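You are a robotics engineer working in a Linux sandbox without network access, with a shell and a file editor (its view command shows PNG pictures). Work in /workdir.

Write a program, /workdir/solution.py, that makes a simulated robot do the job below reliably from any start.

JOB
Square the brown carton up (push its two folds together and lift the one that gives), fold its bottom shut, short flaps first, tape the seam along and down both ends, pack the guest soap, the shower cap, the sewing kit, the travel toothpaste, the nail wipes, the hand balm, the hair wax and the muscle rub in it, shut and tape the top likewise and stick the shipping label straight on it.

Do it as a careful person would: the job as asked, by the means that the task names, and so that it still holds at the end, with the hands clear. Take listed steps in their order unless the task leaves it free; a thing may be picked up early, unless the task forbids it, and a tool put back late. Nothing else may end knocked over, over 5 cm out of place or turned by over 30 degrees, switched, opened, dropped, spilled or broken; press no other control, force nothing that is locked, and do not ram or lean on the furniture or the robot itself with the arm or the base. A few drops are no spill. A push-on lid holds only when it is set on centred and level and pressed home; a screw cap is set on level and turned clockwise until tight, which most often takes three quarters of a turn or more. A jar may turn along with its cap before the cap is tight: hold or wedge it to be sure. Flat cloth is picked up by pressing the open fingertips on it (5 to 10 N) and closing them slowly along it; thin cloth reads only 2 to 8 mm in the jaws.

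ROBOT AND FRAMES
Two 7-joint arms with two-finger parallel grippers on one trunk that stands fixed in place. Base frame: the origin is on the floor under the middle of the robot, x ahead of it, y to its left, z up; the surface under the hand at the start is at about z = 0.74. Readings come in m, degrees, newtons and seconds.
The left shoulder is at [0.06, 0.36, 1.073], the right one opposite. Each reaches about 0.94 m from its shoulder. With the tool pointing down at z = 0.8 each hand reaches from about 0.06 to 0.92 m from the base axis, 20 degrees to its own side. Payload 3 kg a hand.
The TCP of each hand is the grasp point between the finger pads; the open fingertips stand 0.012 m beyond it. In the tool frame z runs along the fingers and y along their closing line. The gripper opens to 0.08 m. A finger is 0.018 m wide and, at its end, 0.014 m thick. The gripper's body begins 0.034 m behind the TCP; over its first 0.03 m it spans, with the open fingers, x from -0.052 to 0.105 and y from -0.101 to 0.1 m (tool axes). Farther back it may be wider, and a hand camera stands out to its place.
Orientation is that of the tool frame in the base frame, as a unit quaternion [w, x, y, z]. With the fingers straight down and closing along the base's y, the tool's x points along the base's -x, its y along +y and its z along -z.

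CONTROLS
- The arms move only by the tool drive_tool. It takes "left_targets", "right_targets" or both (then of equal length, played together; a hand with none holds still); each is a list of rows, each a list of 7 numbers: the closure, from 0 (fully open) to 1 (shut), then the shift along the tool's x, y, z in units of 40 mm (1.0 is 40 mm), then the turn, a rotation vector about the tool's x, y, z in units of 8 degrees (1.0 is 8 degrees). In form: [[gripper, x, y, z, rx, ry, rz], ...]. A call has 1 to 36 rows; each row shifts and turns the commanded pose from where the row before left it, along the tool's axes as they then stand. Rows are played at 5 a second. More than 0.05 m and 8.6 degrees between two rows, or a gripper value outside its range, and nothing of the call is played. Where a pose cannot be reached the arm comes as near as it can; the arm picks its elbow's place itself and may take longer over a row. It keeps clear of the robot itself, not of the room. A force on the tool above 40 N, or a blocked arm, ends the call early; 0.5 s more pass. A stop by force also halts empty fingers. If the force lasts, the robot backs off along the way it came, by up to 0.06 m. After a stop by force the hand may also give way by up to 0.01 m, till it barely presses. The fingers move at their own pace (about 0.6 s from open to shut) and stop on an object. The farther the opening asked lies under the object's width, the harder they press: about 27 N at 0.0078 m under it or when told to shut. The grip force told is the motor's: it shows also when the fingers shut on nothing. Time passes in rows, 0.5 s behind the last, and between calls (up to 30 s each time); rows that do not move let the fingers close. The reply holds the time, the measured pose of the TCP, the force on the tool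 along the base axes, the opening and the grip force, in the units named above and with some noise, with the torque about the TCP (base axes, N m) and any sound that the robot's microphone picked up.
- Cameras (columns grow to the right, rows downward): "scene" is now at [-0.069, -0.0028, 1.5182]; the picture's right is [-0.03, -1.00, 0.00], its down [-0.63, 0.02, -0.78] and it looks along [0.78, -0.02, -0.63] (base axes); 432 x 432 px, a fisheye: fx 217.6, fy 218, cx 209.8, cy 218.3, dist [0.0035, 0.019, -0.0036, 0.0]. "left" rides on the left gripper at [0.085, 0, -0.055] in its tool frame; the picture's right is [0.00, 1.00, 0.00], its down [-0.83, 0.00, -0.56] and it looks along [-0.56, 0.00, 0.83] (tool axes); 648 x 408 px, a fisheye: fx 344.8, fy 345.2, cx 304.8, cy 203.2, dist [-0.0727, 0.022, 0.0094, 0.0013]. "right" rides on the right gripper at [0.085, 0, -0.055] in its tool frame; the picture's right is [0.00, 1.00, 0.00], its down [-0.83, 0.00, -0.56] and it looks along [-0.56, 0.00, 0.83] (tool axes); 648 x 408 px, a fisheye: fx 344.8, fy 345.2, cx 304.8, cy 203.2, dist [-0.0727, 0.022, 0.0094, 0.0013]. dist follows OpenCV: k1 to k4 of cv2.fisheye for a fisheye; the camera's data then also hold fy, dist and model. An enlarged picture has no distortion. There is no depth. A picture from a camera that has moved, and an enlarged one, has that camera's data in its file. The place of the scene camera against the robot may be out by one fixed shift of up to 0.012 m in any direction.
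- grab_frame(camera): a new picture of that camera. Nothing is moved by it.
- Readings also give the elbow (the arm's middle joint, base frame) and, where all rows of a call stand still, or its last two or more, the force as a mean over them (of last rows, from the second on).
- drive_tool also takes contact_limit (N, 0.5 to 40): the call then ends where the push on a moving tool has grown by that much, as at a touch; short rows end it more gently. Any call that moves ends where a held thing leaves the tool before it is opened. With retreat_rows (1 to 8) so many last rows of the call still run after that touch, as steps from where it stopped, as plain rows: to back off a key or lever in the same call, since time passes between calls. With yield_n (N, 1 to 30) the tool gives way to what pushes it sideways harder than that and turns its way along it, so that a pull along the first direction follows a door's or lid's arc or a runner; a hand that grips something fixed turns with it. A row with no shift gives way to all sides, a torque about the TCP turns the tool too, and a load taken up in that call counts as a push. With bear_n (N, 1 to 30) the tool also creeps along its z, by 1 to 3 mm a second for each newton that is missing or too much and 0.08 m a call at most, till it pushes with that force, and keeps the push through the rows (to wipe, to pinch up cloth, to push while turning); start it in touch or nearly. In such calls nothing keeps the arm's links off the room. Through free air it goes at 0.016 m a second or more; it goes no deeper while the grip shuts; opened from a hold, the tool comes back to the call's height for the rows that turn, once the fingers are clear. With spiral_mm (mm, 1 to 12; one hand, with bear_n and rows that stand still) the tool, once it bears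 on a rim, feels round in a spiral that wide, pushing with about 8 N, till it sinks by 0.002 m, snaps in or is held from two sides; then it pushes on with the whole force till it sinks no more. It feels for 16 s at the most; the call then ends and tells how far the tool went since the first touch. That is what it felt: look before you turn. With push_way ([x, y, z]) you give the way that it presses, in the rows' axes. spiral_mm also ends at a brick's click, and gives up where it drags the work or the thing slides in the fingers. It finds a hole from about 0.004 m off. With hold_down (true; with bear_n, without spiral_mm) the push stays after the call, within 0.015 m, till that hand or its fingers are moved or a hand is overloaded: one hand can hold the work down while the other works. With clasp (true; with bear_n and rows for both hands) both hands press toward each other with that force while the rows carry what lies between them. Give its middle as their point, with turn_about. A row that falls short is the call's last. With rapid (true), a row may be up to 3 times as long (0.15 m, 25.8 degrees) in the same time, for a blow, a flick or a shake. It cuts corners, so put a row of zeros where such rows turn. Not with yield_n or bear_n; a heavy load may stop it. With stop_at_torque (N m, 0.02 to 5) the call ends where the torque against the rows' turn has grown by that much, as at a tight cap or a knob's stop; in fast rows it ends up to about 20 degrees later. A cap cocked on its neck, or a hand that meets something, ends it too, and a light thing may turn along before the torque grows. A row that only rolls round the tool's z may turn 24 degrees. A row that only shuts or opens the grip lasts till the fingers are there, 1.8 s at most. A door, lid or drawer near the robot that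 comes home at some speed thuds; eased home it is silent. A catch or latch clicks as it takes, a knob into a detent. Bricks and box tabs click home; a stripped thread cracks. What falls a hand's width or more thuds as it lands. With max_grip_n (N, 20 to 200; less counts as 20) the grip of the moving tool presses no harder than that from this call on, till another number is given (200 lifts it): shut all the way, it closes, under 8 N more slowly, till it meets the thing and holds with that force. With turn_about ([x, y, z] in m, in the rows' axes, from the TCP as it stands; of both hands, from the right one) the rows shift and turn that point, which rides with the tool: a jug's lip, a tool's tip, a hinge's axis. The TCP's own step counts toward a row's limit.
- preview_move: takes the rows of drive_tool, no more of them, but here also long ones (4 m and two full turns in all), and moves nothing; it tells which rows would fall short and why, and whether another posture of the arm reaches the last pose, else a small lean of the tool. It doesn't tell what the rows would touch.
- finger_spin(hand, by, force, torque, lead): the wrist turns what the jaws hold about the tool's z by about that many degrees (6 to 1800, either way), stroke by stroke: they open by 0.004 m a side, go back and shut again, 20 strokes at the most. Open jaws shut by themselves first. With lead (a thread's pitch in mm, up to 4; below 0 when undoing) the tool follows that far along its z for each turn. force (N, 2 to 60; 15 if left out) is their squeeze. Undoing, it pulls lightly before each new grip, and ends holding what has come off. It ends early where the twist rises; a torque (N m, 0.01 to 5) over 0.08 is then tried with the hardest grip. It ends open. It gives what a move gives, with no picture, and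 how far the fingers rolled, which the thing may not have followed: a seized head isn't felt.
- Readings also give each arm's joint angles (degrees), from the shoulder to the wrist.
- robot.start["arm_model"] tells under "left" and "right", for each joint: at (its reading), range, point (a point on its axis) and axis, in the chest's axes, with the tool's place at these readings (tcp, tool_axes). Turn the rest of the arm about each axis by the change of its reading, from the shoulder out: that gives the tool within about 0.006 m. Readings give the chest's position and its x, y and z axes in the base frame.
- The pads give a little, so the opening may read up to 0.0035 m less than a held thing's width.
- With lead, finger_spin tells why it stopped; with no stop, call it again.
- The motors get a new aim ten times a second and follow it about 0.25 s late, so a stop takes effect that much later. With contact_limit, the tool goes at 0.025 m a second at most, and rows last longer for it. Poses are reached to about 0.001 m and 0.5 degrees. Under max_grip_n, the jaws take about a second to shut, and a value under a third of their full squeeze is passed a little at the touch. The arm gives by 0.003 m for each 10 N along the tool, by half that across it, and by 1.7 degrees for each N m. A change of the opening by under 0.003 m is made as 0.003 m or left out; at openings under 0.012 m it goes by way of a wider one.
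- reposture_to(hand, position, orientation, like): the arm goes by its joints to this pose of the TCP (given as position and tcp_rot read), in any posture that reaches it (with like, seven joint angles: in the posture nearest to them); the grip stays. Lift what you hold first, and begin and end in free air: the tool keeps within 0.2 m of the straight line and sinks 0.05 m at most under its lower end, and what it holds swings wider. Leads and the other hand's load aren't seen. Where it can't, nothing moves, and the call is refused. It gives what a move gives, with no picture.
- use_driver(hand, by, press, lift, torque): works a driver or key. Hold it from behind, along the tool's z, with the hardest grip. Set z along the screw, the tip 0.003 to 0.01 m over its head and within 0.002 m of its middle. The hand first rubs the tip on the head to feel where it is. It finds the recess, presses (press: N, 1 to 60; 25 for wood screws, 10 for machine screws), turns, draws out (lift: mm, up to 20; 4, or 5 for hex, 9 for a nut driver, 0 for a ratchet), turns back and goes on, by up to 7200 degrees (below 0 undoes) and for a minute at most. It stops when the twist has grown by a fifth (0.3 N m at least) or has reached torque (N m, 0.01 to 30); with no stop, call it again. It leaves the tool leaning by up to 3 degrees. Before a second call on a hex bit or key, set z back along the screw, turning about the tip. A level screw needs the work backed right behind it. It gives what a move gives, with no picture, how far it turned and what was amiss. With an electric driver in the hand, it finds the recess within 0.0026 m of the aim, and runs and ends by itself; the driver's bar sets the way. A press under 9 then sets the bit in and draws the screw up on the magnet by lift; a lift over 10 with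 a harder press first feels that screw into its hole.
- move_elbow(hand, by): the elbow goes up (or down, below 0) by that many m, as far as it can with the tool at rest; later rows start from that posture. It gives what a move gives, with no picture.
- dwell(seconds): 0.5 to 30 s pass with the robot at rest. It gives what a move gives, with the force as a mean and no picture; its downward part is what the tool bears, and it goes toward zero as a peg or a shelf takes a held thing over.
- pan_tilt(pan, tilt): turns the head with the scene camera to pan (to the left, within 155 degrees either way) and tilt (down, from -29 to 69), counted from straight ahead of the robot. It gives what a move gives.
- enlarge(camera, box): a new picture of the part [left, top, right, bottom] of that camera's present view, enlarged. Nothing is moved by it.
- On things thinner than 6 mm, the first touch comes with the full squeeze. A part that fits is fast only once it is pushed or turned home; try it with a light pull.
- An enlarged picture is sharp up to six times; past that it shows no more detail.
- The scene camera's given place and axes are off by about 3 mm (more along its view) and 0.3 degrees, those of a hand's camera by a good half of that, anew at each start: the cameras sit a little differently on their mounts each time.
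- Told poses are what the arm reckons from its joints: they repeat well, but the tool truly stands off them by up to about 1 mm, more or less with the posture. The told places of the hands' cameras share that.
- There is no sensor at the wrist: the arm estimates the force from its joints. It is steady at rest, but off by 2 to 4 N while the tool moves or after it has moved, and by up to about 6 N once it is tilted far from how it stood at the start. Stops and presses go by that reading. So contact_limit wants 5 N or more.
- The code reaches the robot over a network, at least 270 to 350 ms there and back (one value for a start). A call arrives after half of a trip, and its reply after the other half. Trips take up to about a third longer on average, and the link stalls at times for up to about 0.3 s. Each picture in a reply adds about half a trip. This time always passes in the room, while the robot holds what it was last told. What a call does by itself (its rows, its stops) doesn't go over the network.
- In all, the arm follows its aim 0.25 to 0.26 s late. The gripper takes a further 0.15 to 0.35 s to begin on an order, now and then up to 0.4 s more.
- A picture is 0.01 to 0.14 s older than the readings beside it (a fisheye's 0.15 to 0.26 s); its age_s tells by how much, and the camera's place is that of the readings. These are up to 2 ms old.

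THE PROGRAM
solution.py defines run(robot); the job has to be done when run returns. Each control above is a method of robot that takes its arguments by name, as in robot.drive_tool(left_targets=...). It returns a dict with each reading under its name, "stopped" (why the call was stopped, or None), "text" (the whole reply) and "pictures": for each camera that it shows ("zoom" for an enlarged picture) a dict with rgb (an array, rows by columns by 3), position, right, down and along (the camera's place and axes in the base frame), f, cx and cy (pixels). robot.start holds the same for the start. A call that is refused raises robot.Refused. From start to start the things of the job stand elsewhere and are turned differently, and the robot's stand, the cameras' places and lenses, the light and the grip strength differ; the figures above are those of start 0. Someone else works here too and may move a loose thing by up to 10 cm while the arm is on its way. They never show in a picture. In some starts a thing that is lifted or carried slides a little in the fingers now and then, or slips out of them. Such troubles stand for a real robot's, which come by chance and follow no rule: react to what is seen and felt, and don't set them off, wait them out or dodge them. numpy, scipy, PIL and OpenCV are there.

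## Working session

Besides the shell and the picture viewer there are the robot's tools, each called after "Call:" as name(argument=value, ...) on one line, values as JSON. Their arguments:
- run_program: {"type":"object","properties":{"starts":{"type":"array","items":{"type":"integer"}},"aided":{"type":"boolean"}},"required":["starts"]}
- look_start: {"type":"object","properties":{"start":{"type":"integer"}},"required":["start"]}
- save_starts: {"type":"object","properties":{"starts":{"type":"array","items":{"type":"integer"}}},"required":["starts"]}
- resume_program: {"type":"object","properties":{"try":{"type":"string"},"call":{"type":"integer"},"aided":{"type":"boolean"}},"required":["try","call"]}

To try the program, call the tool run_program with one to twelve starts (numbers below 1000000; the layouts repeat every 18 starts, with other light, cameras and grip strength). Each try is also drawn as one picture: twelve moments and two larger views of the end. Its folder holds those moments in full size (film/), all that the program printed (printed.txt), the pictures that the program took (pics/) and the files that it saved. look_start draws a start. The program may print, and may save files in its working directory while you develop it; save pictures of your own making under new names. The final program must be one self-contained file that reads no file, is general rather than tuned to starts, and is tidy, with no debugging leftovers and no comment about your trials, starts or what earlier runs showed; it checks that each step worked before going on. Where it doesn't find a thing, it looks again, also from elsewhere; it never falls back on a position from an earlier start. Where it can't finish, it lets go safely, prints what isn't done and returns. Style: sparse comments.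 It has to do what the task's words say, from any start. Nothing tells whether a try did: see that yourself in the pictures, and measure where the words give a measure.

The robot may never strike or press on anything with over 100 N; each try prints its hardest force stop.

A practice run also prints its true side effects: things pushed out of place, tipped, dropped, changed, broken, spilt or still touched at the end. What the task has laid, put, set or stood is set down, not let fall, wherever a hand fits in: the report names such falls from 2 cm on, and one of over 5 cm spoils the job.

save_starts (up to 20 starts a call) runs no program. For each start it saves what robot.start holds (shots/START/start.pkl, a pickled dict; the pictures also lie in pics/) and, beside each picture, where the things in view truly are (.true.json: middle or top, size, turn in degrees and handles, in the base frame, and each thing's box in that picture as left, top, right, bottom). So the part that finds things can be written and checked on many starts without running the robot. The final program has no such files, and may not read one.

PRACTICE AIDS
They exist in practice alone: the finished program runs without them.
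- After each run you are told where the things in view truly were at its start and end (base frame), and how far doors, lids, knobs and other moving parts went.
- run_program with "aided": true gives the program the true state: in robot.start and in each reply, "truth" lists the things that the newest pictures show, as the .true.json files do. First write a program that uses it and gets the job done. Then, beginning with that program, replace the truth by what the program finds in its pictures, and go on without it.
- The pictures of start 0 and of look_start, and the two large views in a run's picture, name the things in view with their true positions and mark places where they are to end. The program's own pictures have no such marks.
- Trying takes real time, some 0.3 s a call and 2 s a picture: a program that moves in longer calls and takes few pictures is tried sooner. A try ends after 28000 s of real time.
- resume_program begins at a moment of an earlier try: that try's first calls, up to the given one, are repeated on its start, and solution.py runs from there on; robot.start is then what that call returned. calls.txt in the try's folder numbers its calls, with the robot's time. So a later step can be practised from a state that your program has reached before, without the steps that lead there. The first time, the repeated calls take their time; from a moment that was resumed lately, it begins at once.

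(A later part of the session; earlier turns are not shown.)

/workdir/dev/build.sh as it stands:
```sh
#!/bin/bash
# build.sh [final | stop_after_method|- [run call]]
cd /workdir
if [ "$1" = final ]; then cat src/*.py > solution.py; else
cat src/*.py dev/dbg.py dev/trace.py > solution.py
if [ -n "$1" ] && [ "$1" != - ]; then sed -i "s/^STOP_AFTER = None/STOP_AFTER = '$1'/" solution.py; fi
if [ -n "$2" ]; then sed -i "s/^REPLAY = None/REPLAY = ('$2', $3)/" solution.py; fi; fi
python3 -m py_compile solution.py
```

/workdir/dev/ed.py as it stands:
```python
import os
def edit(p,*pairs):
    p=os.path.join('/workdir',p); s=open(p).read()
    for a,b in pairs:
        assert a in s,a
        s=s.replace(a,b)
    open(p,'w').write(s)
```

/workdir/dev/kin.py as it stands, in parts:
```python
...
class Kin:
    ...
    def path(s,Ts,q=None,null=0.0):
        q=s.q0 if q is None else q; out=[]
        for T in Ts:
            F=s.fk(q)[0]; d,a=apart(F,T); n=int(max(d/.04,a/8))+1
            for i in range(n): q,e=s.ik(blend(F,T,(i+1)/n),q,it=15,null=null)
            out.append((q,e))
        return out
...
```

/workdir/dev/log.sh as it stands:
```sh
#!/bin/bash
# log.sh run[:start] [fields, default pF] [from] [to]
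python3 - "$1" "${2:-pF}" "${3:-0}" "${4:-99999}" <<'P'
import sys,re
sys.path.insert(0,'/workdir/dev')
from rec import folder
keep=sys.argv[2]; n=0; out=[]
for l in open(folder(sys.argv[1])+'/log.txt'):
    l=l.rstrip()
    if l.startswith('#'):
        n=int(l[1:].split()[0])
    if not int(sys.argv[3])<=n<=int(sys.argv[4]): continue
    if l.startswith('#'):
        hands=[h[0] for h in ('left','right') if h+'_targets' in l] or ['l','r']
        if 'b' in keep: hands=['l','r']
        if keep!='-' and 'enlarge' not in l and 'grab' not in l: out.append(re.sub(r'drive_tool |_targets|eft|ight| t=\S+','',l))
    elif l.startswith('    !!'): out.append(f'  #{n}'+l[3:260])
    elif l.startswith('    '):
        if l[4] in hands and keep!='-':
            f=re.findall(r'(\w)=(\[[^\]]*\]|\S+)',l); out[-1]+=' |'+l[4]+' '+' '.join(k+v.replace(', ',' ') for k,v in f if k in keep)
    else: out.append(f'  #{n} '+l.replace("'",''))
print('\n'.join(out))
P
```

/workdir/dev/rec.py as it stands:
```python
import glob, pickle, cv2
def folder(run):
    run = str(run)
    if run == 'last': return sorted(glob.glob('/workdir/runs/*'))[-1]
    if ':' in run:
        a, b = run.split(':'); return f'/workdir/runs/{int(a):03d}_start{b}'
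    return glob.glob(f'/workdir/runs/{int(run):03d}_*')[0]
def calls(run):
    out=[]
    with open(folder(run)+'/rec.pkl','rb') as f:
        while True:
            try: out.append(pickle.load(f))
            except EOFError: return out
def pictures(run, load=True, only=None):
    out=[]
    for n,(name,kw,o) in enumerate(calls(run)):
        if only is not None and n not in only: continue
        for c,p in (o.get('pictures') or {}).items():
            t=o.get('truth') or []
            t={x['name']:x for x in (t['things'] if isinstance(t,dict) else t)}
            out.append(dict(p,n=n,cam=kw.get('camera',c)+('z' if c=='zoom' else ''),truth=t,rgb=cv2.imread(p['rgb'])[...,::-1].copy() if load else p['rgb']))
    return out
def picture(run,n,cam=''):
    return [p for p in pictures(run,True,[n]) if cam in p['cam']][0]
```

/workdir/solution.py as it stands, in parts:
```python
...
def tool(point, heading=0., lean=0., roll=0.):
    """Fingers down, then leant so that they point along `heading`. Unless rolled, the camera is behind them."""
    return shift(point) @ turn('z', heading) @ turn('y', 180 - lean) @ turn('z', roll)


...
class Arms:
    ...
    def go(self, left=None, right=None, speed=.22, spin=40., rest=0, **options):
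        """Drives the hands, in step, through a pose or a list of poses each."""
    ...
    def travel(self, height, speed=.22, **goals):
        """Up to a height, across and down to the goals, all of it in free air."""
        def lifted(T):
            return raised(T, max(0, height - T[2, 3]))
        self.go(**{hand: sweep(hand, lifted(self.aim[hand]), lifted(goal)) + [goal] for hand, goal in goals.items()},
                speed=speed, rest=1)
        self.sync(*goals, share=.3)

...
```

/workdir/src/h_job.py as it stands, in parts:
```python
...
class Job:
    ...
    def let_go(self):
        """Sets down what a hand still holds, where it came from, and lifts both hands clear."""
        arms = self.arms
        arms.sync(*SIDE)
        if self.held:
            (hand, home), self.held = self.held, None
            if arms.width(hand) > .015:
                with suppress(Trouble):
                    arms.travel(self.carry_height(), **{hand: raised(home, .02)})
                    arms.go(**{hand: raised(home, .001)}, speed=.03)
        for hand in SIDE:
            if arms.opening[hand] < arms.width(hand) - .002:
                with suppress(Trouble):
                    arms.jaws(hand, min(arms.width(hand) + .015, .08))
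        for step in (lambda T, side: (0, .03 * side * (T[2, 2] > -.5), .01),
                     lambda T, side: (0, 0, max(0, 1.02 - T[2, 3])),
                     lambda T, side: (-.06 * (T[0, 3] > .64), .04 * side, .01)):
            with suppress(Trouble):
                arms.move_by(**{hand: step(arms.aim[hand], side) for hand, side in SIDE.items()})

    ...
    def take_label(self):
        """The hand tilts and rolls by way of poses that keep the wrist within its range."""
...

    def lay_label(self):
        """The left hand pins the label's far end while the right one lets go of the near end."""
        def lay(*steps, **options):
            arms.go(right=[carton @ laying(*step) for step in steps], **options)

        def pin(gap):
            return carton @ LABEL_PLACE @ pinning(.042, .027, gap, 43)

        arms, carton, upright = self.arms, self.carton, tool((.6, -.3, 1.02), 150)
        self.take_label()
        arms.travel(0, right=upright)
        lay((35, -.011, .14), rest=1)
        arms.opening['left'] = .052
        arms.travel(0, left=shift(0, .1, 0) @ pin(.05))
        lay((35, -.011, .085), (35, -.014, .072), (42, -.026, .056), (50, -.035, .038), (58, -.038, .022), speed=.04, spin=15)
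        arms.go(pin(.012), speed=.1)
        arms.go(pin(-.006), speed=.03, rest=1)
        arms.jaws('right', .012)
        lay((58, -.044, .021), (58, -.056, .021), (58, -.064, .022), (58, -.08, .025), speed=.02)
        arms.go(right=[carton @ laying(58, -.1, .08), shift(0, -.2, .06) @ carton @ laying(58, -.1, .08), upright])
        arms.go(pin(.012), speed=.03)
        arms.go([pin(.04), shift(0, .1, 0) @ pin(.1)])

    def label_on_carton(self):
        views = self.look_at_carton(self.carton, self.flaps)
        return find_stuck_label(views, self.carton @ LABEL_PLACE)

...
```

```bash
cd /workdir; dev/log.sh 90:115 pFwb 358 366 | cut -c1-190;  dev/log.sh 90:116 pFwb 456 464 | cut -c1-190; dev/log.sh 90:124 pFwb 364 372 | cut -c1-190; sed -n 1,22p src/g_poses.py; grep -n -A10 '^def tool\|^def fingertip' src/*.py | cut -d: -f3- | head -5; cat dev/x16.py | head -30
```

```text
#358 r=14 |l p[0.5502 0.3502 1.0003] F[-0.9 -2.9 0.2] w0.0 |r p[0.7162 -0.5059 0.9523] F[0.7 1.0 1.5] w0.0002
#359 r=12 |l p[0.5502 0.3505 1.0001] F[-2.2 -2.1 0.9] w0.0 |r p[0.5998 -0.3998 1.019] F[1.1 0.0 -0.1] w0.0002
#360 r=30 |l p[0.5501 0.3501 1.0003] F[-1.4 -2.1 1.6] w0.0 |r p[0.6002 -0.3003 1.0197] F[0.0 -0.4 -1.3] w0.0002
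#361 r=18 |l p[0.5501 0.35 1.0003] F[-1.2 0.2 0.0] w0.0 |r p[0.6308 -0.0369 0.985] F[1.6 0.5 2.7] w0.0002
#362 l=18 |l p[0.7159 0.094 0.9126] F[-1.7 1.8 1.1] w0.0518 |r p[0.6309 -0.0371 0.9852] F[1.1 -0.8 1.5] w0.0002
#363 r=18 |l p[0.7158 0.0942 0.913] F[-2.4 1.3 0.8] w0.0518 |r p[0.6052 -0.038 0.8732] F[5.7 -0.8 10.7] w0.0005
#364 l=6 |l p[0.716 -0.005 0.8752] F[-3.5 1.8 2.5] w0.0518 |r p[0.6051 -0.038 0.8731] F[5.7 -0.8 9.5] w0.0002
#365 l=5 |l p[0.7168 -0.0057 0.8617] F[-3.2 0.9 9.1] w0.0521 |r p[0.6051 -0.0381 0.873] F[5.6 -1.7 9.6] w0.0002
#366 r=4 |l p[0.7169 -0.0057 0.8616] F[-3.4 1.1 9.4] w0.0521 |r p[0.6051 -0.038 0.8733] F[1.9 -0.5 1.0] w0.0122
#456 r=14 |l p[0.5506 0.3499 0.9999] F[1.6 0.1 -1.0] w0.0 |r p[0.7174 -0.4561 0.953] F[2.2 0.8 -0.7] w0.0004
#457 r=12 |l p[0.55 0.3499 1.0003] F[0.4 -0.6 -1.3] w0.0 |r p[0.5996 -0.4 1.0199] F[1.9 -2.9 0.9] w0.0004
#458 r=30 |l p[0.55 0.35 1.0002] F[0.6 -0.6 -1.1] w0.0 |r p[0.5999 -0.3002 1.0196] F[1.0 -2.1 0.2] w0.0004
#459 r=18 |l p[0.55 0.3501 1.0002] F[1.6 -0.9 -0.6] w0.0 |r p[0.6352 -0.0181 0.9852] F[2.0 0.5 3.1] w0.0004
#460 l=18 |l p[0.7205 0.1118 0.9119] F[2.4 -0.7 -0.4] w0.0515 |r p[0.6354 -0.0184 0.9853] F[2.7 1.9 1.4] w0.0004
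#461 r=18 |l p[0.7201 0.1114 0.9123] F[3.0 -0.8 -1.4] w0.0515 |r p[0.6101 -0.0189 0.8734] F[3.5 0.0 13.6] w0.0004
#462 l=6 |l p[0.7204 0.0115 0.874] F[2.5 0.1 0.3] w0.0515 |r p[0.6101 -0.0188 0.8733] F[3.8 0.6 12.3] w0.0004
#463 l=4 |l p[0.721 0.0119 0.8608] F[0.9 1.9 8.0] w0.0519 |r p[0.6102 -0.0187 0.8733] F[3.2 -1.1 11.4] w0.0004
#464 r=4 |l p[0.721 0.0118 0.8607] F[0.9 1.6 8.3] w0.0519 |r p[0.6102 -0.0189 0.8729] F[1.0 -0.2 2.1] w0.0125
#364 r=14 |l p[0.5503 0.3499 0.9997] F[-1.0 1.4 2.8] w0.0 |r p[0.6236 -0.5241 0.9529] F[0.7 2.8 -0.9] w0.0004
#365 r=13 |l p[0.5502 0.3497 0.9998] F[-1.3 -0.1 3.6] w0.0 |r p[0.6004 -0.4005 1.0201] F[0.3 1.6 -0.4] w0.0004
#366 r=30 |l p[0.5503 0.35 0.9997] F[-0.6 -0.5 2.7] w0.0 |r p[0.6004 -0.3002 1.0199] F[1.5 2.4 -1.1] w0.0004
#367 r=17 |l p[0.5502 0.35 0.9997] F[-1.3 -1.4 2.0] w0.0 |r p[0.6347 -0.0372 0.986] F[2.1 1.9 -1.6] w0.0004
#368 l=18 |l p[0.7202 0.0907 0.9124] F[1.6 2.0 0.5] w0.0521 |r p[0.635 -0.0377 0.9861] F[2.2 3.3 -1.4] w0.0004
#369 r=18 |l p[0.7198 0.0911 0.9127] F[2.2 1.6 0.6] w0.0521 |r p[0.6107 -0.0376 0.8769] F[2.3 -1.1 14.8] w0.0004
#370 l=6 |l p[0.7196 -0.0079 0.873] F[0.1 1.1 1.4] w0.0521 |r p[0.6106 -0.0377 0.8767] F[4.8 -0.7 13.6] w0.0004
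#371 l=4 |l p[0.721 -0.009 0.8616] F[4.7 -2.6 8.9] w0.0517 |r p[0.6105 -0.0371 0.8761] F[4.3 0.4 13.3] w0.0004
#372 r=4 |l p[0.7202 -0.0093 0.8615] F[1.3 -1.4 11.0] w0.0521 |r p[0.6098 -0.0362 0.8757] F[1.3 1.3 -0.5] w0.0122


# ---------------------------------------------------------------- where the hands go, in the carton's frames

def way(degrees):
    return np.array([cos(degrees), sin(degrees)])


def at_folds(left, right, left_lean, right_lean):
    """A fingertip of each hand at (y, z) on the lying carton, the cameras facing each other."""
    return {'left': fingertip((0, *left), 90, -left_lean, -1), 'right': fingertip((0, *right), -90, right_lean, -1)}


def squeezing(angle, squeeze):
    """The left fold held down and the right one lifted, both pushed together."""
    left = LONG / 2 + .002 - squeeze + CARD * sin(angle) * (angle > 30), np.interp(angle, (15, 35), (.0036, .0061))
    right = -LONG / 2 - WIDE * cos(angle) + squeeze, WIDE * sin(angle) - .004
    return at_folds(left, right, 10, np.interp(angle, (10, 40), (8, 0)))


def bending(angle, wall=None, along=.01, gap=0.):
    """The tube bent to an angle; it rolls up on its right lower edge, so that its right wall stands at `wall`."""
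def tool(point, heading=0., lean=0., roll=0.):
src/a_base.py-111-    """Fingers down, then leant so that they point along `heading`. Unless rolled, the camera is behind them."""
src/a_base.py-112-    return shift(point) @ turn('z', heading) @ turn('y', 180 - lean) @ turn('z', roll)
src/a_base.py-113-
src/a_base.py-114-
def exp(r):
    j=Job(r); a=j.arms; j.height=TOP
    j.survey()
    for x,yaw,dy in ((.645,0,0),(.67,-7,-.015)):
        j.spot=flat(x,dy,yaw); j.carton=carton=flat(x,dy,yaw,TABLE+TOP); label=carton@LABEL_PLACE
        pin=lambda gap: carton@LABEL_PLACE@pinning(.042,.027,gap,43)
        a.opening['left']=.052
        a.travel(.98,left=tool((.55,.35,1)),right=tool((.6,-.3,1.02),150)); a.travel(0,left=shift(0,.1,0)@pin(.05)); a.go(pin(-.006)); a.go(pin(.012),speed=.03); a.go([pin(.04),shift(0,.1,0)@pin(.1)])
        next(j.close_views()); a.opening['left']=.052
        a.travel(.95,left=label@pinning(.038,-.005,.025,20))
        for x in (.038,0,-.038): a.go(label@pinning(x,-.005,-.004,20)); r.say(a.now['left_position'],a.now['left_joint angles'])
        a.move_by(left=(0,.1,.1)); next(j.close_views()); r.say('ok',a.now['right_joint angles'])
```

```bash
cd /workdir; python3 - <<'E'
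import sys; sys.path.insert(0,'dev')
from ed import edit
edit('src/h_job.py',
('''    def lay_label(self):
        """The left hand pins the label's far end while the right one lets go of the near end."""''',
'''    def lay_label(self, push):
        """The left hand pins the label's far end with that push while the right one lets go of the near end."""'''),
('''        self.take_label()
        arms.travel(0, right=upright)
''','''        arms.travel(0, left=tool((.55, .35, 1)), right=upright)
'''),
('''        arms.go(pin(.012), speed=.1)
        arms.go(pin(-.006), speed=.03, rest=1)
''','''        arms.go(pin(.012), speed=.1, rest=2)
        wanted, gap = arms.now['left_force'][2] + push, -.002
        for _ in range(3):
            if (missing := wanted - arms.now['left_force'][2]) > 3:
                gap -= .0005 * missing
                arms.go(pin(gap), speed=.03, rest=2)
'''),
('''        arms = self.arms
        if self.label_on_carton() is None:
            self.lay_label()
        label = self.label_on_carton()
''','''        """A label that stays on the finger is laid anew, and pinned harder."""
        arms, label = self.arms, self.label_on_carton()
        if label is None:
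            self.take_label()
        for push in (15, 20, 25):
            if label is None:
                self.lay_label(push)
                label = self.label_on_carton()
'''))
E
dev/build.sh final; sed -n '/def lay_label/,/^def run/p' solution.py; python3 -m pyflakes solution.py 2>/dev/null
```

```text
    def lay_label(self, push):
        """The left hand pins the label's far end with that push while the right one lets go of the near end."""
        def lay(*steps, **options):
            arms.go(right=[carton @ laying(*step) for step in steps], **options)

        def pin(gap):
            return carton @ LABEL_PLACE @ pinning(.042, .027, gap, 43)

        arms, carton, upright = self.arms, self.carton, tool((.6, -.3, 1.02), 150)
        arms.travel(0, left=tool((.55, .35, 1)), right=upright)
        lay((35, -.011, .14), rest=1)
        arms.opening['left'] = .052
        arms.travel(0, left=shift(0, .1, 0) @ pin(.05))
        lay((35, -.011, .085), (35, -.014, .072), (42, -.026, .056), (50, -.035, .038), (58, -.038, .022), speed=.04, spin=15)
        arms.go(pin(.012), speed=.1, rest=2)
        wanted, gap = arms.now['left_force'][2] + push, -.002
        for _ in range(3):
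            if (missing := wanted - arms.now['left_force'][2]) > 3:
                gap -= .0005 * missing
                arms.go(pin(gap), speed=.03, rest=2)
        arms.jaws('right', .012)
        lay((58, -.044, .021), (58, -.056, .021), (58, -.064, .022), (58, -.08, .025), speed=.02)
        arms.go(right=[carton @ laying(58, -.1, .08), shift(0, -.2, .06) @ carton @ laying(58, -.1, .08), upright])
        arms.go(pin(.012), speed=.03)
        arms.go([pin(.04), shift(0, .1, 0) @ pin(.1)])

    def label_on_carton(self):
        views = self.look_at_carton(self.carton, self.flaps)
        return find_stuck_label(views, self.carton @ LABEL_PLACE)

    def stick_label(self):
        """A label that stays on the finger is laid anew, and pinned harder."""
        arms, label = self.arms, self.label_on_carton()
        if label is None:
            self.take_label()
        for push in (15, 20, 25):
            if label is None:
                self.lay_label(push)
                label = self.label_on_carton()
        require(label is not None, 'the label is not on the carton')
        arms.opening['left'] = .052
        arms.travel(.95, left=label @ pinning(.038, -.005, .025, 20))
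        for x in (.038, 0, -.038):
            for gap, rest in ((.008, 1), (-.004, 1), (.012, 0)):
                arms.go(label @ pinning(x, -.005, gap, 20), speed=.03, rest=rest)
        arms.move_by(left=(0, .1, .1))
        label = self.label_on_carton()
        require(label is not None, 'the label has come off')
        if (askew := apart(label, self.carton)[1]) > 10:
            print(f'The label sticks {askew:.0f} degrees askew.')


def run(robot):
```

Call:
run_program(starts=[135,137,138,152], aided=false)

```text
start 135: the program ran to its end; ended at 1033 s after 441 calls; force stops 1, the hardest at 40 N; side effects: guest soap was let fall 4 cm into its place; shower cap was let fall 4 cm into its place; sewing kit was let fall 3 cm into its place; hand balm was let fall 3 cm into its place; hair wax was let fall 4 cm into its place; muscle rub was let fall 3 cm into its place; picture: runs/096_start135/film.png
truly, at the start (base frame, m): brown carton middle [0.662, -0.097, 0.742], turned -88.0 degrees; guest soap middle [0.664, 0.181, 0.753], turned 67.0 degrees; brown carton inside top [0.618, -0.098, 0.818], turned -88.0 degrees; shower cap middle [0.902, 0.108, 0.752], turned -117.0 degrees; sewing kit middle [0.803, 0.184, 0.751], turned 103.0 degrees; travel toothpaste middle [0.9, -0.106, 0.753], turned -114.0 degrees; nail wipes middle [0.911, 0.29, 0.755], turned -86.0 degrees; hand balm middle [0.7, 0.359, 0.758], turned 55.0 degrees; hair wax middle [0.818, 0.363, 0.758], turned -167.0 degrees; muscle rub middle [0.821, 0.074, 0.758], turned 64.0 degrees; shipping label middle [0.9, -0.568, 0.815], turned -89.0 degrees; brown carton back bottom flap middle [0.578, -0.249, 0.751], turned to 0.0 degrees (shut 90.0, open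 0.0); brown carton front bottom flap middle [0.573, -0.1, 0.742], turned to 0.0 degrees (shut 90.0, open 0.0); brown carton left bottom flap middle [0.576, -0.064, 0.748], turned to 0.0 degrees (shut 90.0, open 0.0); brown carton back wall middle [0.667, -0.247, 0.751], turned to 178.0 degrees (shut 90.0, open 0.0); brown carton left wall middle [0.661, -0.062, 0.748], turned to 2.0 degrees (shut 90.0, open 0.0)
truly, at the end (base frame, m): brown carton middle [0.675, 0.075, 0.792], turned -6.0 degrees; shipping label middle [0.675, -0.038, 0.846], turned -96.0 degrees; brown carton back top flap middle [0.669, -0.04, 0.843], turned to 90.2 degrees (shut 90.0, open 0.0); brown carton left top flap middle [0.596, 0.008, 0.839], turned to 89.9 degrees (shut 90.0, open 0.0); brown carton front top flap middle [0.67, 0.037, 0.843], turned to 90.2 degrees (shut 90.0, open 0.0); brown carton back wall middle [0.665, -0.078, 0.792], turned to 92.6 degrees (shut 90.0, open 0.0); brown carton left wall middle [0.558, 0.01, 0.792], turned to 87.4 degrees (shut 90.0, open 0.0); red tape gun middle [0.799, -0.399, 0.769], turned -9.0 degrees
truly, parts that move: brown carton back bottom flap turns from 90 (shut) to 0 (open) degrees: 0 at the start, 0 to 90.3 on the way, 90 at the end; brown carton front bottom flap turns from 90 (shut) to 0 (open) degrees: 0 at the start, -0.4 to 90.3 on the way, 90 at the end; brown carton left bottom flap turns from 90 (shut) to 0 (open) degrees: 0 at the start, 0 to 162.8 on the way, 89.7 at the end; brown carton back wall turns from 90 (shut) to 0 (open) degrees: 178 at the start, 45 to 178 on the way, 92.6 at the end; brown carton left wall turns from 90 (shut) to 0 (open) degrees: 2 at the start, 2 to 135 on the way, 87.4 at the end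; brown carton back top flap turns from 90 (shut) to 0 (open) degrees: 0 at the start, -137.5 to 90.3 on the way, 90.2 at the end; brown carton left top flap turns from 90 (shut) to 0 (open) degrees: 0 at the start, 0 to 108.4 on the way, 89.9 at the end; brown carton front top flap turns from 90 (shut) to 0 (open) degrees: 0 at the start, -139.9 to 90.3 on the way, 90.2 at the end

start 137: the program ran to its end; ended at 1056 s after 453 calls; force stops 0; side effects: guest soap was let fall 3 cm into its place; shower cap was let fall 4 cm into its place; sewing kit was let fall 4 cm into its place; hand balm was let fall 3 cm into its place; hair wax was let fall 4 cm into its place; muscle rub was let fall 3 cm into its place; picture: runs/096_start137/film.png
truly, at the start (base frame, m): guest soap middle [0.709, 0.207, 0.753], turned -132.0 degrees; brown carton inside top [0.701, 0.004, 0.818], turned -103.0 degrees; shower cap middle [0.838, 0.376, 0.752], turned 165.0 degrees; sewing kit middle [0.912, 0.141, 0.751], turned 93.0 degrees; travel toothpaste middle [0.835, 0.264, 0.753], turned -81.0 degrees; nail wipes middle [0.72, 0.31, 0.755], turned 109.0 degrees; hand balm middle [0.7, 0.397, 0.758], turned -166.0 degrees; hair wax middle [0.705, 0.469, 0.758], turned 1.0 degrees; muscle rub middle [0.912, 0.379, 0.758], turned -77.0 degrees; shipping label middle [0.84, -0.482, 0.815], turned -96.0 degrees; brown carton back bottom flap middle [0.625, -0.133, 0.751], turned to 0.0 degrees (shut 90.0, open 0.0); brown carton right bottom flap middle [0.621, -0.168, 0.744], turned to -0.0 degrees (shut 90.0, open 0.0); brown carton front bottom flap middle [0.658, 0.014, 0.742], turned to 0.0 degrees (shut 90.0, open 0.0); brown carton left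 bottom flap middle [0.669, 0.047, 0.748], turned to 0.0 degrees (shut 90.0, open 0.0); brown carton back wall middle [0.712, -0.152, 0.751], turned to 178.0 degrees (shut 90.0, open 0.0); brown carton left wall middle [0.752, 0.029, 0.748], turned to 2.0 degrees (shut 90.0, open 0.0)
truly, at the end (base frame, m): brown carton middle [0.667, 0.095, 0.792], turned -6.0 degrees; shipping label middle [0.659, -0.018, 0.845], turned -95.0 degrees; brown carton back top flap middle [0.663, -0.021, 0.843], turned to 90.2 degrees (shut 90.0, open 0.0); brown carton front top flap middle [0.664, 0.057, 0.843], turned to 90.2 degrees (shut 90.0, open 0.0); brown carton left top flap middle [0.59, 0.026, 0.839], turned to 89.9 degrees (shut 90.0, open 0.0); brown carton back wall middle [0.659, -0.059, 0.792], turned to 92.5 degrees (shut 90.0, open 0.0); brown carton left wall middle [0.552, 0.028, 0.792], turned to 87.5 degrees (shut 90.0, open 0.0)
truly, parts that move: brown carton back bottom flap turns from 90 (shut) to 0 (open) degrees: 0 at the start, 0 to 90.3 on the way, 90 at the end; brown carton right bottom flap turns from 90 (shut) to 0 (open) degrees: -0 at the start, -0 to 162.5 on the way, 89.8 at the end; brown carton front bottom flap turns from 90 (shut) to 0 (open) degrees: 0 at the start, -0.6 to 90.3 on the way, 90 at the end; brown carton left bottom flap turns from 90 (shut) to 0 (open) degrees: 0 at the start, 0 to 163.5 on the way, 89.7 at the end; brown carton back wall turns from 90 (shut) to 0 (open) degrees: 178 at the start, 45 to 178 on the way, 92.5 at the end; brown carton left wall turns from 90 (shut) to 0 (open) degrees: 2 at the start, 2 to 135 on the way, 87.5 at the end; brown carton back top flap turns from 90 (shut) to 0 (open) degrees: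 0 at the start, -137.7 to 90.3 on the way, 90.2 at the end; brown carton left top flap turns from 90 (shut) to 0 (open) degrees: 0 at the start, 0 to 108.2 on the way, 89.9 at the end

start 138: the program ran to its end; ended at 956 s after 405 calls; force stops 0; side effects: guest soap was let fall 2 cm into its place; shower cap was let fall 3 cm into its place; sewing kit was let fall 4 cm into its place; hair wax was let fall 3 cm into its place; muscle rub was let fall 2 cm into its place; picture: runs/096_start138/film.png
truly, at the start (base frame, m): brown carton middle [0.64, -0.073, 0.742], turned -94.0 degrees; guest soap middle [0.648, 0.216, 0.753], turned -2.0 degrees; brown carton inside top [0.596, -0.071, 0.818], turned -94.0 degrees; shower cap middle [0.897, 0.127, 0.752], turned 154.0 degrees; sewing kit middle [0.893, -0.097, 0.751], turned 88.0 degrees; travel toothpaste middle [0.648, 0.115, 0.753], turned 86.0 degrees; nail wipes middle [0.753, 0.322, 0.755], turned 68.0 degrees; hand balm middle [0.582, 0.326, 0.758], turned 46.0 degrees; hair wax middle [0.722, 0.12, 0.758], turned 116.0 degrees; muscle rub middle [0.577, 0.146, 0.758], turned 149.0 degrees; shipping label middle [0.903, -0.571, 0.815], turned -95.0 degrees; brown carton back bottom flap middle [0.542, -0.217, 0.751], turned to 0.0 degrees (shut 90.0, open 0.0); brown carton back wall middle [0.63, -0.223, 0.751], turned to 178.0 degrees (shut 90.0, open 0.0); brown carton left bottom flap middle [0.558, -0.033, 0.748], turned to 0.0 degrees (shut 90.0, open 0.0); brown carton back top flap middle [0.719, -0.229, 0.751], turned to 0.0 degrees (shut 90.0, open 0.0); brown carton front bottom flap middle [0.552, -0.068, 0.742], turned to 0.0 degrees (shut 90.0, open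 0.0)
truly, at the end (base frame, m): brown carton middle [0.642, 0.078, 0.792], turned 1.0 degrees; shipping label middle [0.647, -0.034, 0.845], turned -89.0 degrees; brown carton front top flap middle [0.643, 0.039, 0.843], turned to 90.2 degrees (shut 90.0, open 0.0); brown carton back top flap middle [0.649, -0.038, 0.843], turned to 90.2 degrees (shut 90.0, open 0.0); brown carton left top flap middle [0.572, 0.001, 0.839], turned to 89.9 degrees (shut 90.0, open 0.0); brown carton back wall middle [0.65, -0.076, 0.792], turned to 92.1 degrees (shut 90.0, open 0.0); brown carton left wall middle [0.534, -0.001, 0.792], turned to 87.9 degrees (shut 90.0, open 0.0); red tape gun middle [0.697, -0.411, 0.769], turned 5.0 degrees
truly, parts that move: brown carton back bottom flap turns from 90 (shut) to 0 (open) degrees: 0 at the start, 0 to 90.3 on the way, 90 at the end; brown carton back wall turns from 90 (shut) to 0 (open) degrees: 178 at the start, 45 to 178 on the way, 92.1 at the end; brown carton left bottom flap turns from 90 (shut) to 0 (open) degrees: 0 at the start, 0 to 164 on the way, 89.7 at the end; brown carton back top flap turns from 90 (shut) to 0 (open) degrees: 0 at the start, -140.4 to 90.3 on the way, 90.2 at the end; brown carton front bottom flap turns from 90 (shut) to 0 (open) degrees: 0 at the start, -0.7 to 90.3 on the way, 90 at the end; brown carton front top flap turns from 90 (shut) to 0 (open) degrees: 0 at the start, -139.2 to 90.3 on the way, 90.2 at the end; brown carton left wall turns from 90 (shut) to 0 (open) degrees: 2 at the start, 2 to 135 on the way, 87.9 at the end; brown carton left top flap turns from 90 (shut) to 0 (open) degrees: 0 at the start, 0 to 108.5 on the way, 89.9 at the end

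start 152: the program ran to its end; ended at 1013 s after 433 calls; force stops 1, the hardest at 40 N; side effects: guest soap was let fall 3 cm into its place; shower cap was let fall 4 cm into its place; sewing kit was let fall 4 cm into its place; hand balm was let fall 3 cm into its place; hair wax was let fall 4 cm into its place; muscle rub was let fall 2 cm into its place; picture: runs/096_start152/film.png
truly, at the start (base frame, m): brown carton middle [0.705, 0.035, 0.742], turned -90.0 degrees; guest soap middle [0.718, 0.224, 0.753], turned 69.0 degrees; brown carton inside top [0.66, 0.035, 0.818], turned -90.0 degrees; shower cap middle [0.894, 0.11, 0.752], turned 107.0 degrees; sewing kit middle [0.876, 0.272, 0.751], turned -83.0 degrees; travel toothpaste middle [0.878, -0.061, 0.753], turned -78.0 degrees; nail wipes middle [0.809, 0.408, 0.755], turned -143.0 degrees; hand balm middle [0.583, 0.211, 0.758], turned 81.0 degrees; hair wax middle [0.7, 0.392, 0.758], turned -112.0 degrees; muscle rub middle [0.767, 0.293, 0.758], turned 92.0 degrees; shipping label middle [0.795, -0.455, 0.815], turned -90.0 degrees; brown carton back bottom flap middle [0.616, -0.115, 0.751], turned to 0.0 degrees (shut 90.0, open 0.0); brown carton back wall middle [0.705, -0.115, 0.751], turned to 178.0 degrees (shut 90.0, open 0.0); red tape gun middle [0.719, -0.321, 0.769], turned 2.0 degrees; brown carton back top flap middle [0.794, -0.115, 0.751], turned to 0.0 degrees (shut 90.0, open 0.0); brown carton front bottom flap middle [0.616, 0.035, 0.742], turned to 0.0 degrees (shut 90.0, open 0.0)
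truly, at the end (base frame, m): brown carton middle [0.63, 0.096, 0.792], turned 2.0 degrees; shipping label middle [0.643, -0.019, 0.845], turned -88.0 degrees; brown carton front top flap middle [0.631, 0.058, 0.843], turned to 90.2 degrees (shut 90.0, open 0.0); brown carton back top flap middle [0.639, -0.019, 0.843], turned to 90.3 degrees (shut 90.0, open 0.0); brown carton left top flap middle [0.561, 0.019, 0.839], turned to 90.0 degrees (shut 90.0, open 0.0); brown carton back wall middle [0.64, -0.058, 0.792], turned to 92.5 degrees (shut 90.0, open 0.0); brown carton left wall middle [0.523, 0.016, 0.792], turned to 87.5 degrees (shut 90.0, open 0.0); red tape gun middle [0.715, -0.318, 0.769], turned 1.0 degrees
truly, parts that move: brown carton back bottom flap turns from 90 (shut) to 0 (open) degrees: 0 at the start, 0 to 90.3 on the way, 90 at the end; brown carton back wall turns from 90 (shut) to 0 (open) degrees: 178 at the start, 45 to 178 on the way, 92.5 at the end; brown carton back top flap turns from 90 (shut) to 0 (open) degrees: 0 at the start, -139.2 to 90.3 on the way, 90.3 at the end; brown carton front bottom flap turns from 90 (shut) to 0 (open) degrees: 0 at the start, -0.4 to 90.3 on the way, 90 at the end; brown carton left bottom flap turns from 90 (shut) to 0 (open) degrees: 0 at the start, 0 to 163.1 on the way, 89.7 at the end; brown carton left wall turns from 90 (shut) to 0 (open) degrees: 2 at the start, 2 to 135 on the way, 87.5 at the end; brown carton left top flap turns from 90 (shut) to 0 (open) degrees: 0 at the start, 0 to 108.8 on the way, 90 at the end; brown carton front top flap turns from 90 (shut) to 0 (open) degrees: 0 at the start, -138.4 to 90.3 on the way, 90.2 at the end
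```

```bash
cd /workdir; cp solution.py dev/solution_096.py; cat runs/096_start*/printed.txt; python3 - <<'E'
import cv2,glob,numpy as np
ims=[]
for d in ['095_start131','095_start132','095_start133','096_start135','096_start137','096_start138','096_start152']:
    f=sorted(glob.glob(f'runs/{d}/pics/*_right.png'))[-1]
    im=cv2.imread(f)[30:330,250:648]; im=cv2.resize(im,None,fx=1.1,fy=1.1); cv2.putText(im,d[-3:],(5,20),0,.7,(0,255,255),2); ims.append(im)
ims.append(ims[0]*0)
cv2.imwrite('/tmp/a.png',np.vstack([np.hstack(ims[i:i+4]) for i in range(0,8,4)]))
E
for s in 135 152 138; do echo $s; awk '{printf "%s%s ", (NR%20==0? "\n[" $1 "]":""), substr($4,1,1) sprintf("%.0f",$2-p); p=$2} END {print ""}' runs/096_start$s/calls.txt | tail -n 16; done; grep -v 'drive_tool$\|grab_frame$\|reposture_to$' runs/096_start*/calls.txt | head
```

```text
135
[140]d5 d1 d2 d1 d6 g0 g1 d5 d1 d3 d2 d2 d4 g0 g1 d3 d2 d2 d1 d3 
[160]g0 d2 d3 d1 d2 d3 d5 d2 d3 d1 d2 d5 d2 d1 d2 d4 d2 d6 d7 d2 
[180]d1 d2 d2 d2 d4 d2 d1 d1 d5 d2 d2 d2 d3 d2 g0 d2 d5 r5 g0 g1 
[200]d4 d1 d2 d6 d2 d1 d4 d2 d2 d7 d2 d1 d2 d5 r2 g0 g1 d7 d1 d2 
[220]d1 d1 d2 d1 d6 g0 g1 d5 d2 d4 d2 d2 d4 g0 g1 d3 d4 g0 d2 d2 
[240]d2 d1 d3 d1 d4 d2 d2 d4 g0 d2 d2 d2 d1 d4 d1 d4 d2 d2 d5 g0 
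[260]d2 d2 d2 d2 d3 d2 d4 d2 d2 d6 d3 g0 d2 d2 d2 d1 d4 d2 d4 d2 
[280]d2 d4 d4 g0 d2 d2 d2 d1 d4 d2 d4 d2 d2 d6 g0 d2 d2 d2 d1 d3 
[300]d1 d4 d2 d2 d4 g0 d2 d2 d2 d1 d3 d1 d4 d2 d2 d3 g0 d2 d2 d2 
[320]d1 d5 d1 d4 d2 d2 d6 r2 g0 g1 d5 d1 d2 d3 d2 d2 d2 d4 g0 g1 
[340]d5 d2 d4 d3 d2 d3 d2 d4 d2 d4 d2 d2 d2 d2 d4 g0 d2 d3 d2 d2 
[360]d3 d5 d2 d3 d1 d1 d2 d4 d2 d1 d2 d4 d2 d6 d7 d2 d1 d2 d2 d2 
[380]d2 d1 d2 d2 d2 d4 d2 d2 d1 d5 d2 d2 d2 d2 d2 g0 d2 d5 r4 r2 
[400]g0 g1 d2 g0 g1 d4 g0 d4 d4 d2 d2 d2 d4 d4 d7 d4 d4 d4 d2 d2 
[420]d3 d4 d5 d2 d2 d6 g0 g1 d6 d2 d2 d2 d2 d2 d1 d2 d2 d2 d2 d4 
[440]g0 g1 
152
[120]d1 d3 d2 d1 d4 g0 g1 d3 d2 d1 d2 d2 g0 d2 d3 d1 d2 d3 d5 d2 
[140]d3 d1 d2 d5 d2 d1 d2 d4 d2 d6 d7 d3 d1 d2 d2 d2 d2 d2 d2 d1 
[160]d2 d2 d5 d2 d2 d1 d5 d2 d2 d2 d3 d1 g0 d2 d5 r5 g0 g1 d4 d2 
[180]d2 d6 d2 d2 d4 d1 d2 d6 d2 d1 d2 d5 r1 g0 g1 d4 d1 d4 d2 d1 
[200]d4 g0 g1 d3 d5 g0 d2 d2 d2 d1 d4 d1 d4 d2 d2 d4 g0 d2 d2 d2 
[220]d1 d4 d2 d4 d2 d2 d4 g0 d2 d2 d2 d1 d3 d2 d1 d3 d2 d4 g0 g1 
[240]d3 g0 g1 d5 g0 g1 d3 d4 g0 d2 d2 d2 d2 d7 d2 d4 d2 d2 d6 d3 
[260]g0 d2 d2 d2 d2 d4 d1 d4 d2 d2 d4 d3 g0 d2 d2 d2 d1 d7 d2 d4 
[280]d2 d2 d6 r2 d3 g0 d2 d2 d2 d1 d3 d1 d4 d2 d2 d3 g0 d2 d2 d2 
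[300]d1 d3 d1 d4 d2 d2 d3 g0 d2 d2 d2 d1 d5 d1 d4 d2 d2 d6 r2 g0 
[320]g1 d4 d1 d2 d3 d2 d1 d2 d4 g0 g1 d5 d2 d4 d3 d2 d3 d2 d4 d2 
[340]d4 d2 d2 d2 d2 d4 g0 d2 d3 d2 d2 d3 d5 d2 d3 d1 d1 d2 d4 d2 
[360]d1 d2 d4 d2 d6 d7 d2 d1 d2 d2 d2 d1 d2 d2 d2 d2 d5 d2 d1 d1 
[380]d5 d2 d2 d2 d3 d2 g0 d2 d5 r5 g0 g1 d2 r2 g0 g1 d3 g0 d4 d3 
[400]d2 d2 d2 d4 d3 d7 d4 d4 d4 d3 d2 d3 d4 d5 d2 d2 d5 g0 g1 d5 
[420]d2 d2 d2 d2 d2 d1 d2 d2 d1 d2 d4 r2 g0 g1 
138
[100]d2 g0 g1 d4 d1 d2 d5 d1 d2 d1 d6 r2 g0 g1 d5 d1 d3 d2 d1 d4 
[120]g0 g1 d3 d2 d1 d2 d3 g0 d2 d3 d1 d2 d3 d5 d2 d3 d1 d2 d4 d2 
[140]d1 d2 d4 d2 d6 d7 d3 d1 d2 d1 d2 d2 d5 d2 d1 d2 d1 d5 d2 d2 
[160]d2 d3 d2 g0 d2 d5 r5 g0 g1 d4 d2 d2 d6 d2 d2 d4 d1 d2 d6 d2 
[180]d1 d2 d5 g0 g1 d4 d2 d4 d2 d1 d4 g0 g1 d3 d3 g0 d2 d2 d2 d1 
[200]d4 d1 d4 d2 d2 d8 g0 d2 d2 d2 d2 d3 d1 d2 d2 d2 d7 g0 d2 d2 
[220]d2 d1 d4 d1 d4 d2 d2 d4 d3 g0 d2 d2 d2 d1 d4 d1 d4 d2 d2 d6 
[240]d4 g0 d2 d2 d2 d2 d4 d1 d4 d2 d2 d5 g0 d2 d2 d2 d1 d3 d2 d4 
[260]d2 d2 d5 g0 d2 d2 d2 d1 d3 d1 d4 d2 d2 d3 g0 d2 d2 d2 d1 d3 
[280]d1 d4 d2 d2 d3 g0 d2 d2 d2 d1 d5 d2 d4 d2 d2 d6 r2 g0 g1 d4 
[300]d1 d2 d3 d2 d1 d2 d4 g0 g1 d5 d2 d4 d3 d2 d3 d2 d4 d2 d4 d2 
[320]d2 d2 d2 d4 g0 d2 d4 d2 d2 d2 d5 d2 d3 d2 d4 d2 d1 d2 d4 d2 
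[340]d6 d7 d3 d1 d2 d1 d2 d2 d5 d2 d2 d1 d1 d5 d3 d2 d3 d3 d2 g0 
[360]d2 d5 r5 g0 g1 d2 g0 g1 d4 g0 d4 d4 d2 d2 d2 d4 d4 d7 d4 d4 
[380]d4 d2 d2 d3 d4 d6 d2 d2 d5 r2 g0 g1 d4 d2 d2 d1 d2 d2 d2 d2 
[400]d2 d2 d2 d4 g0 g0 
```

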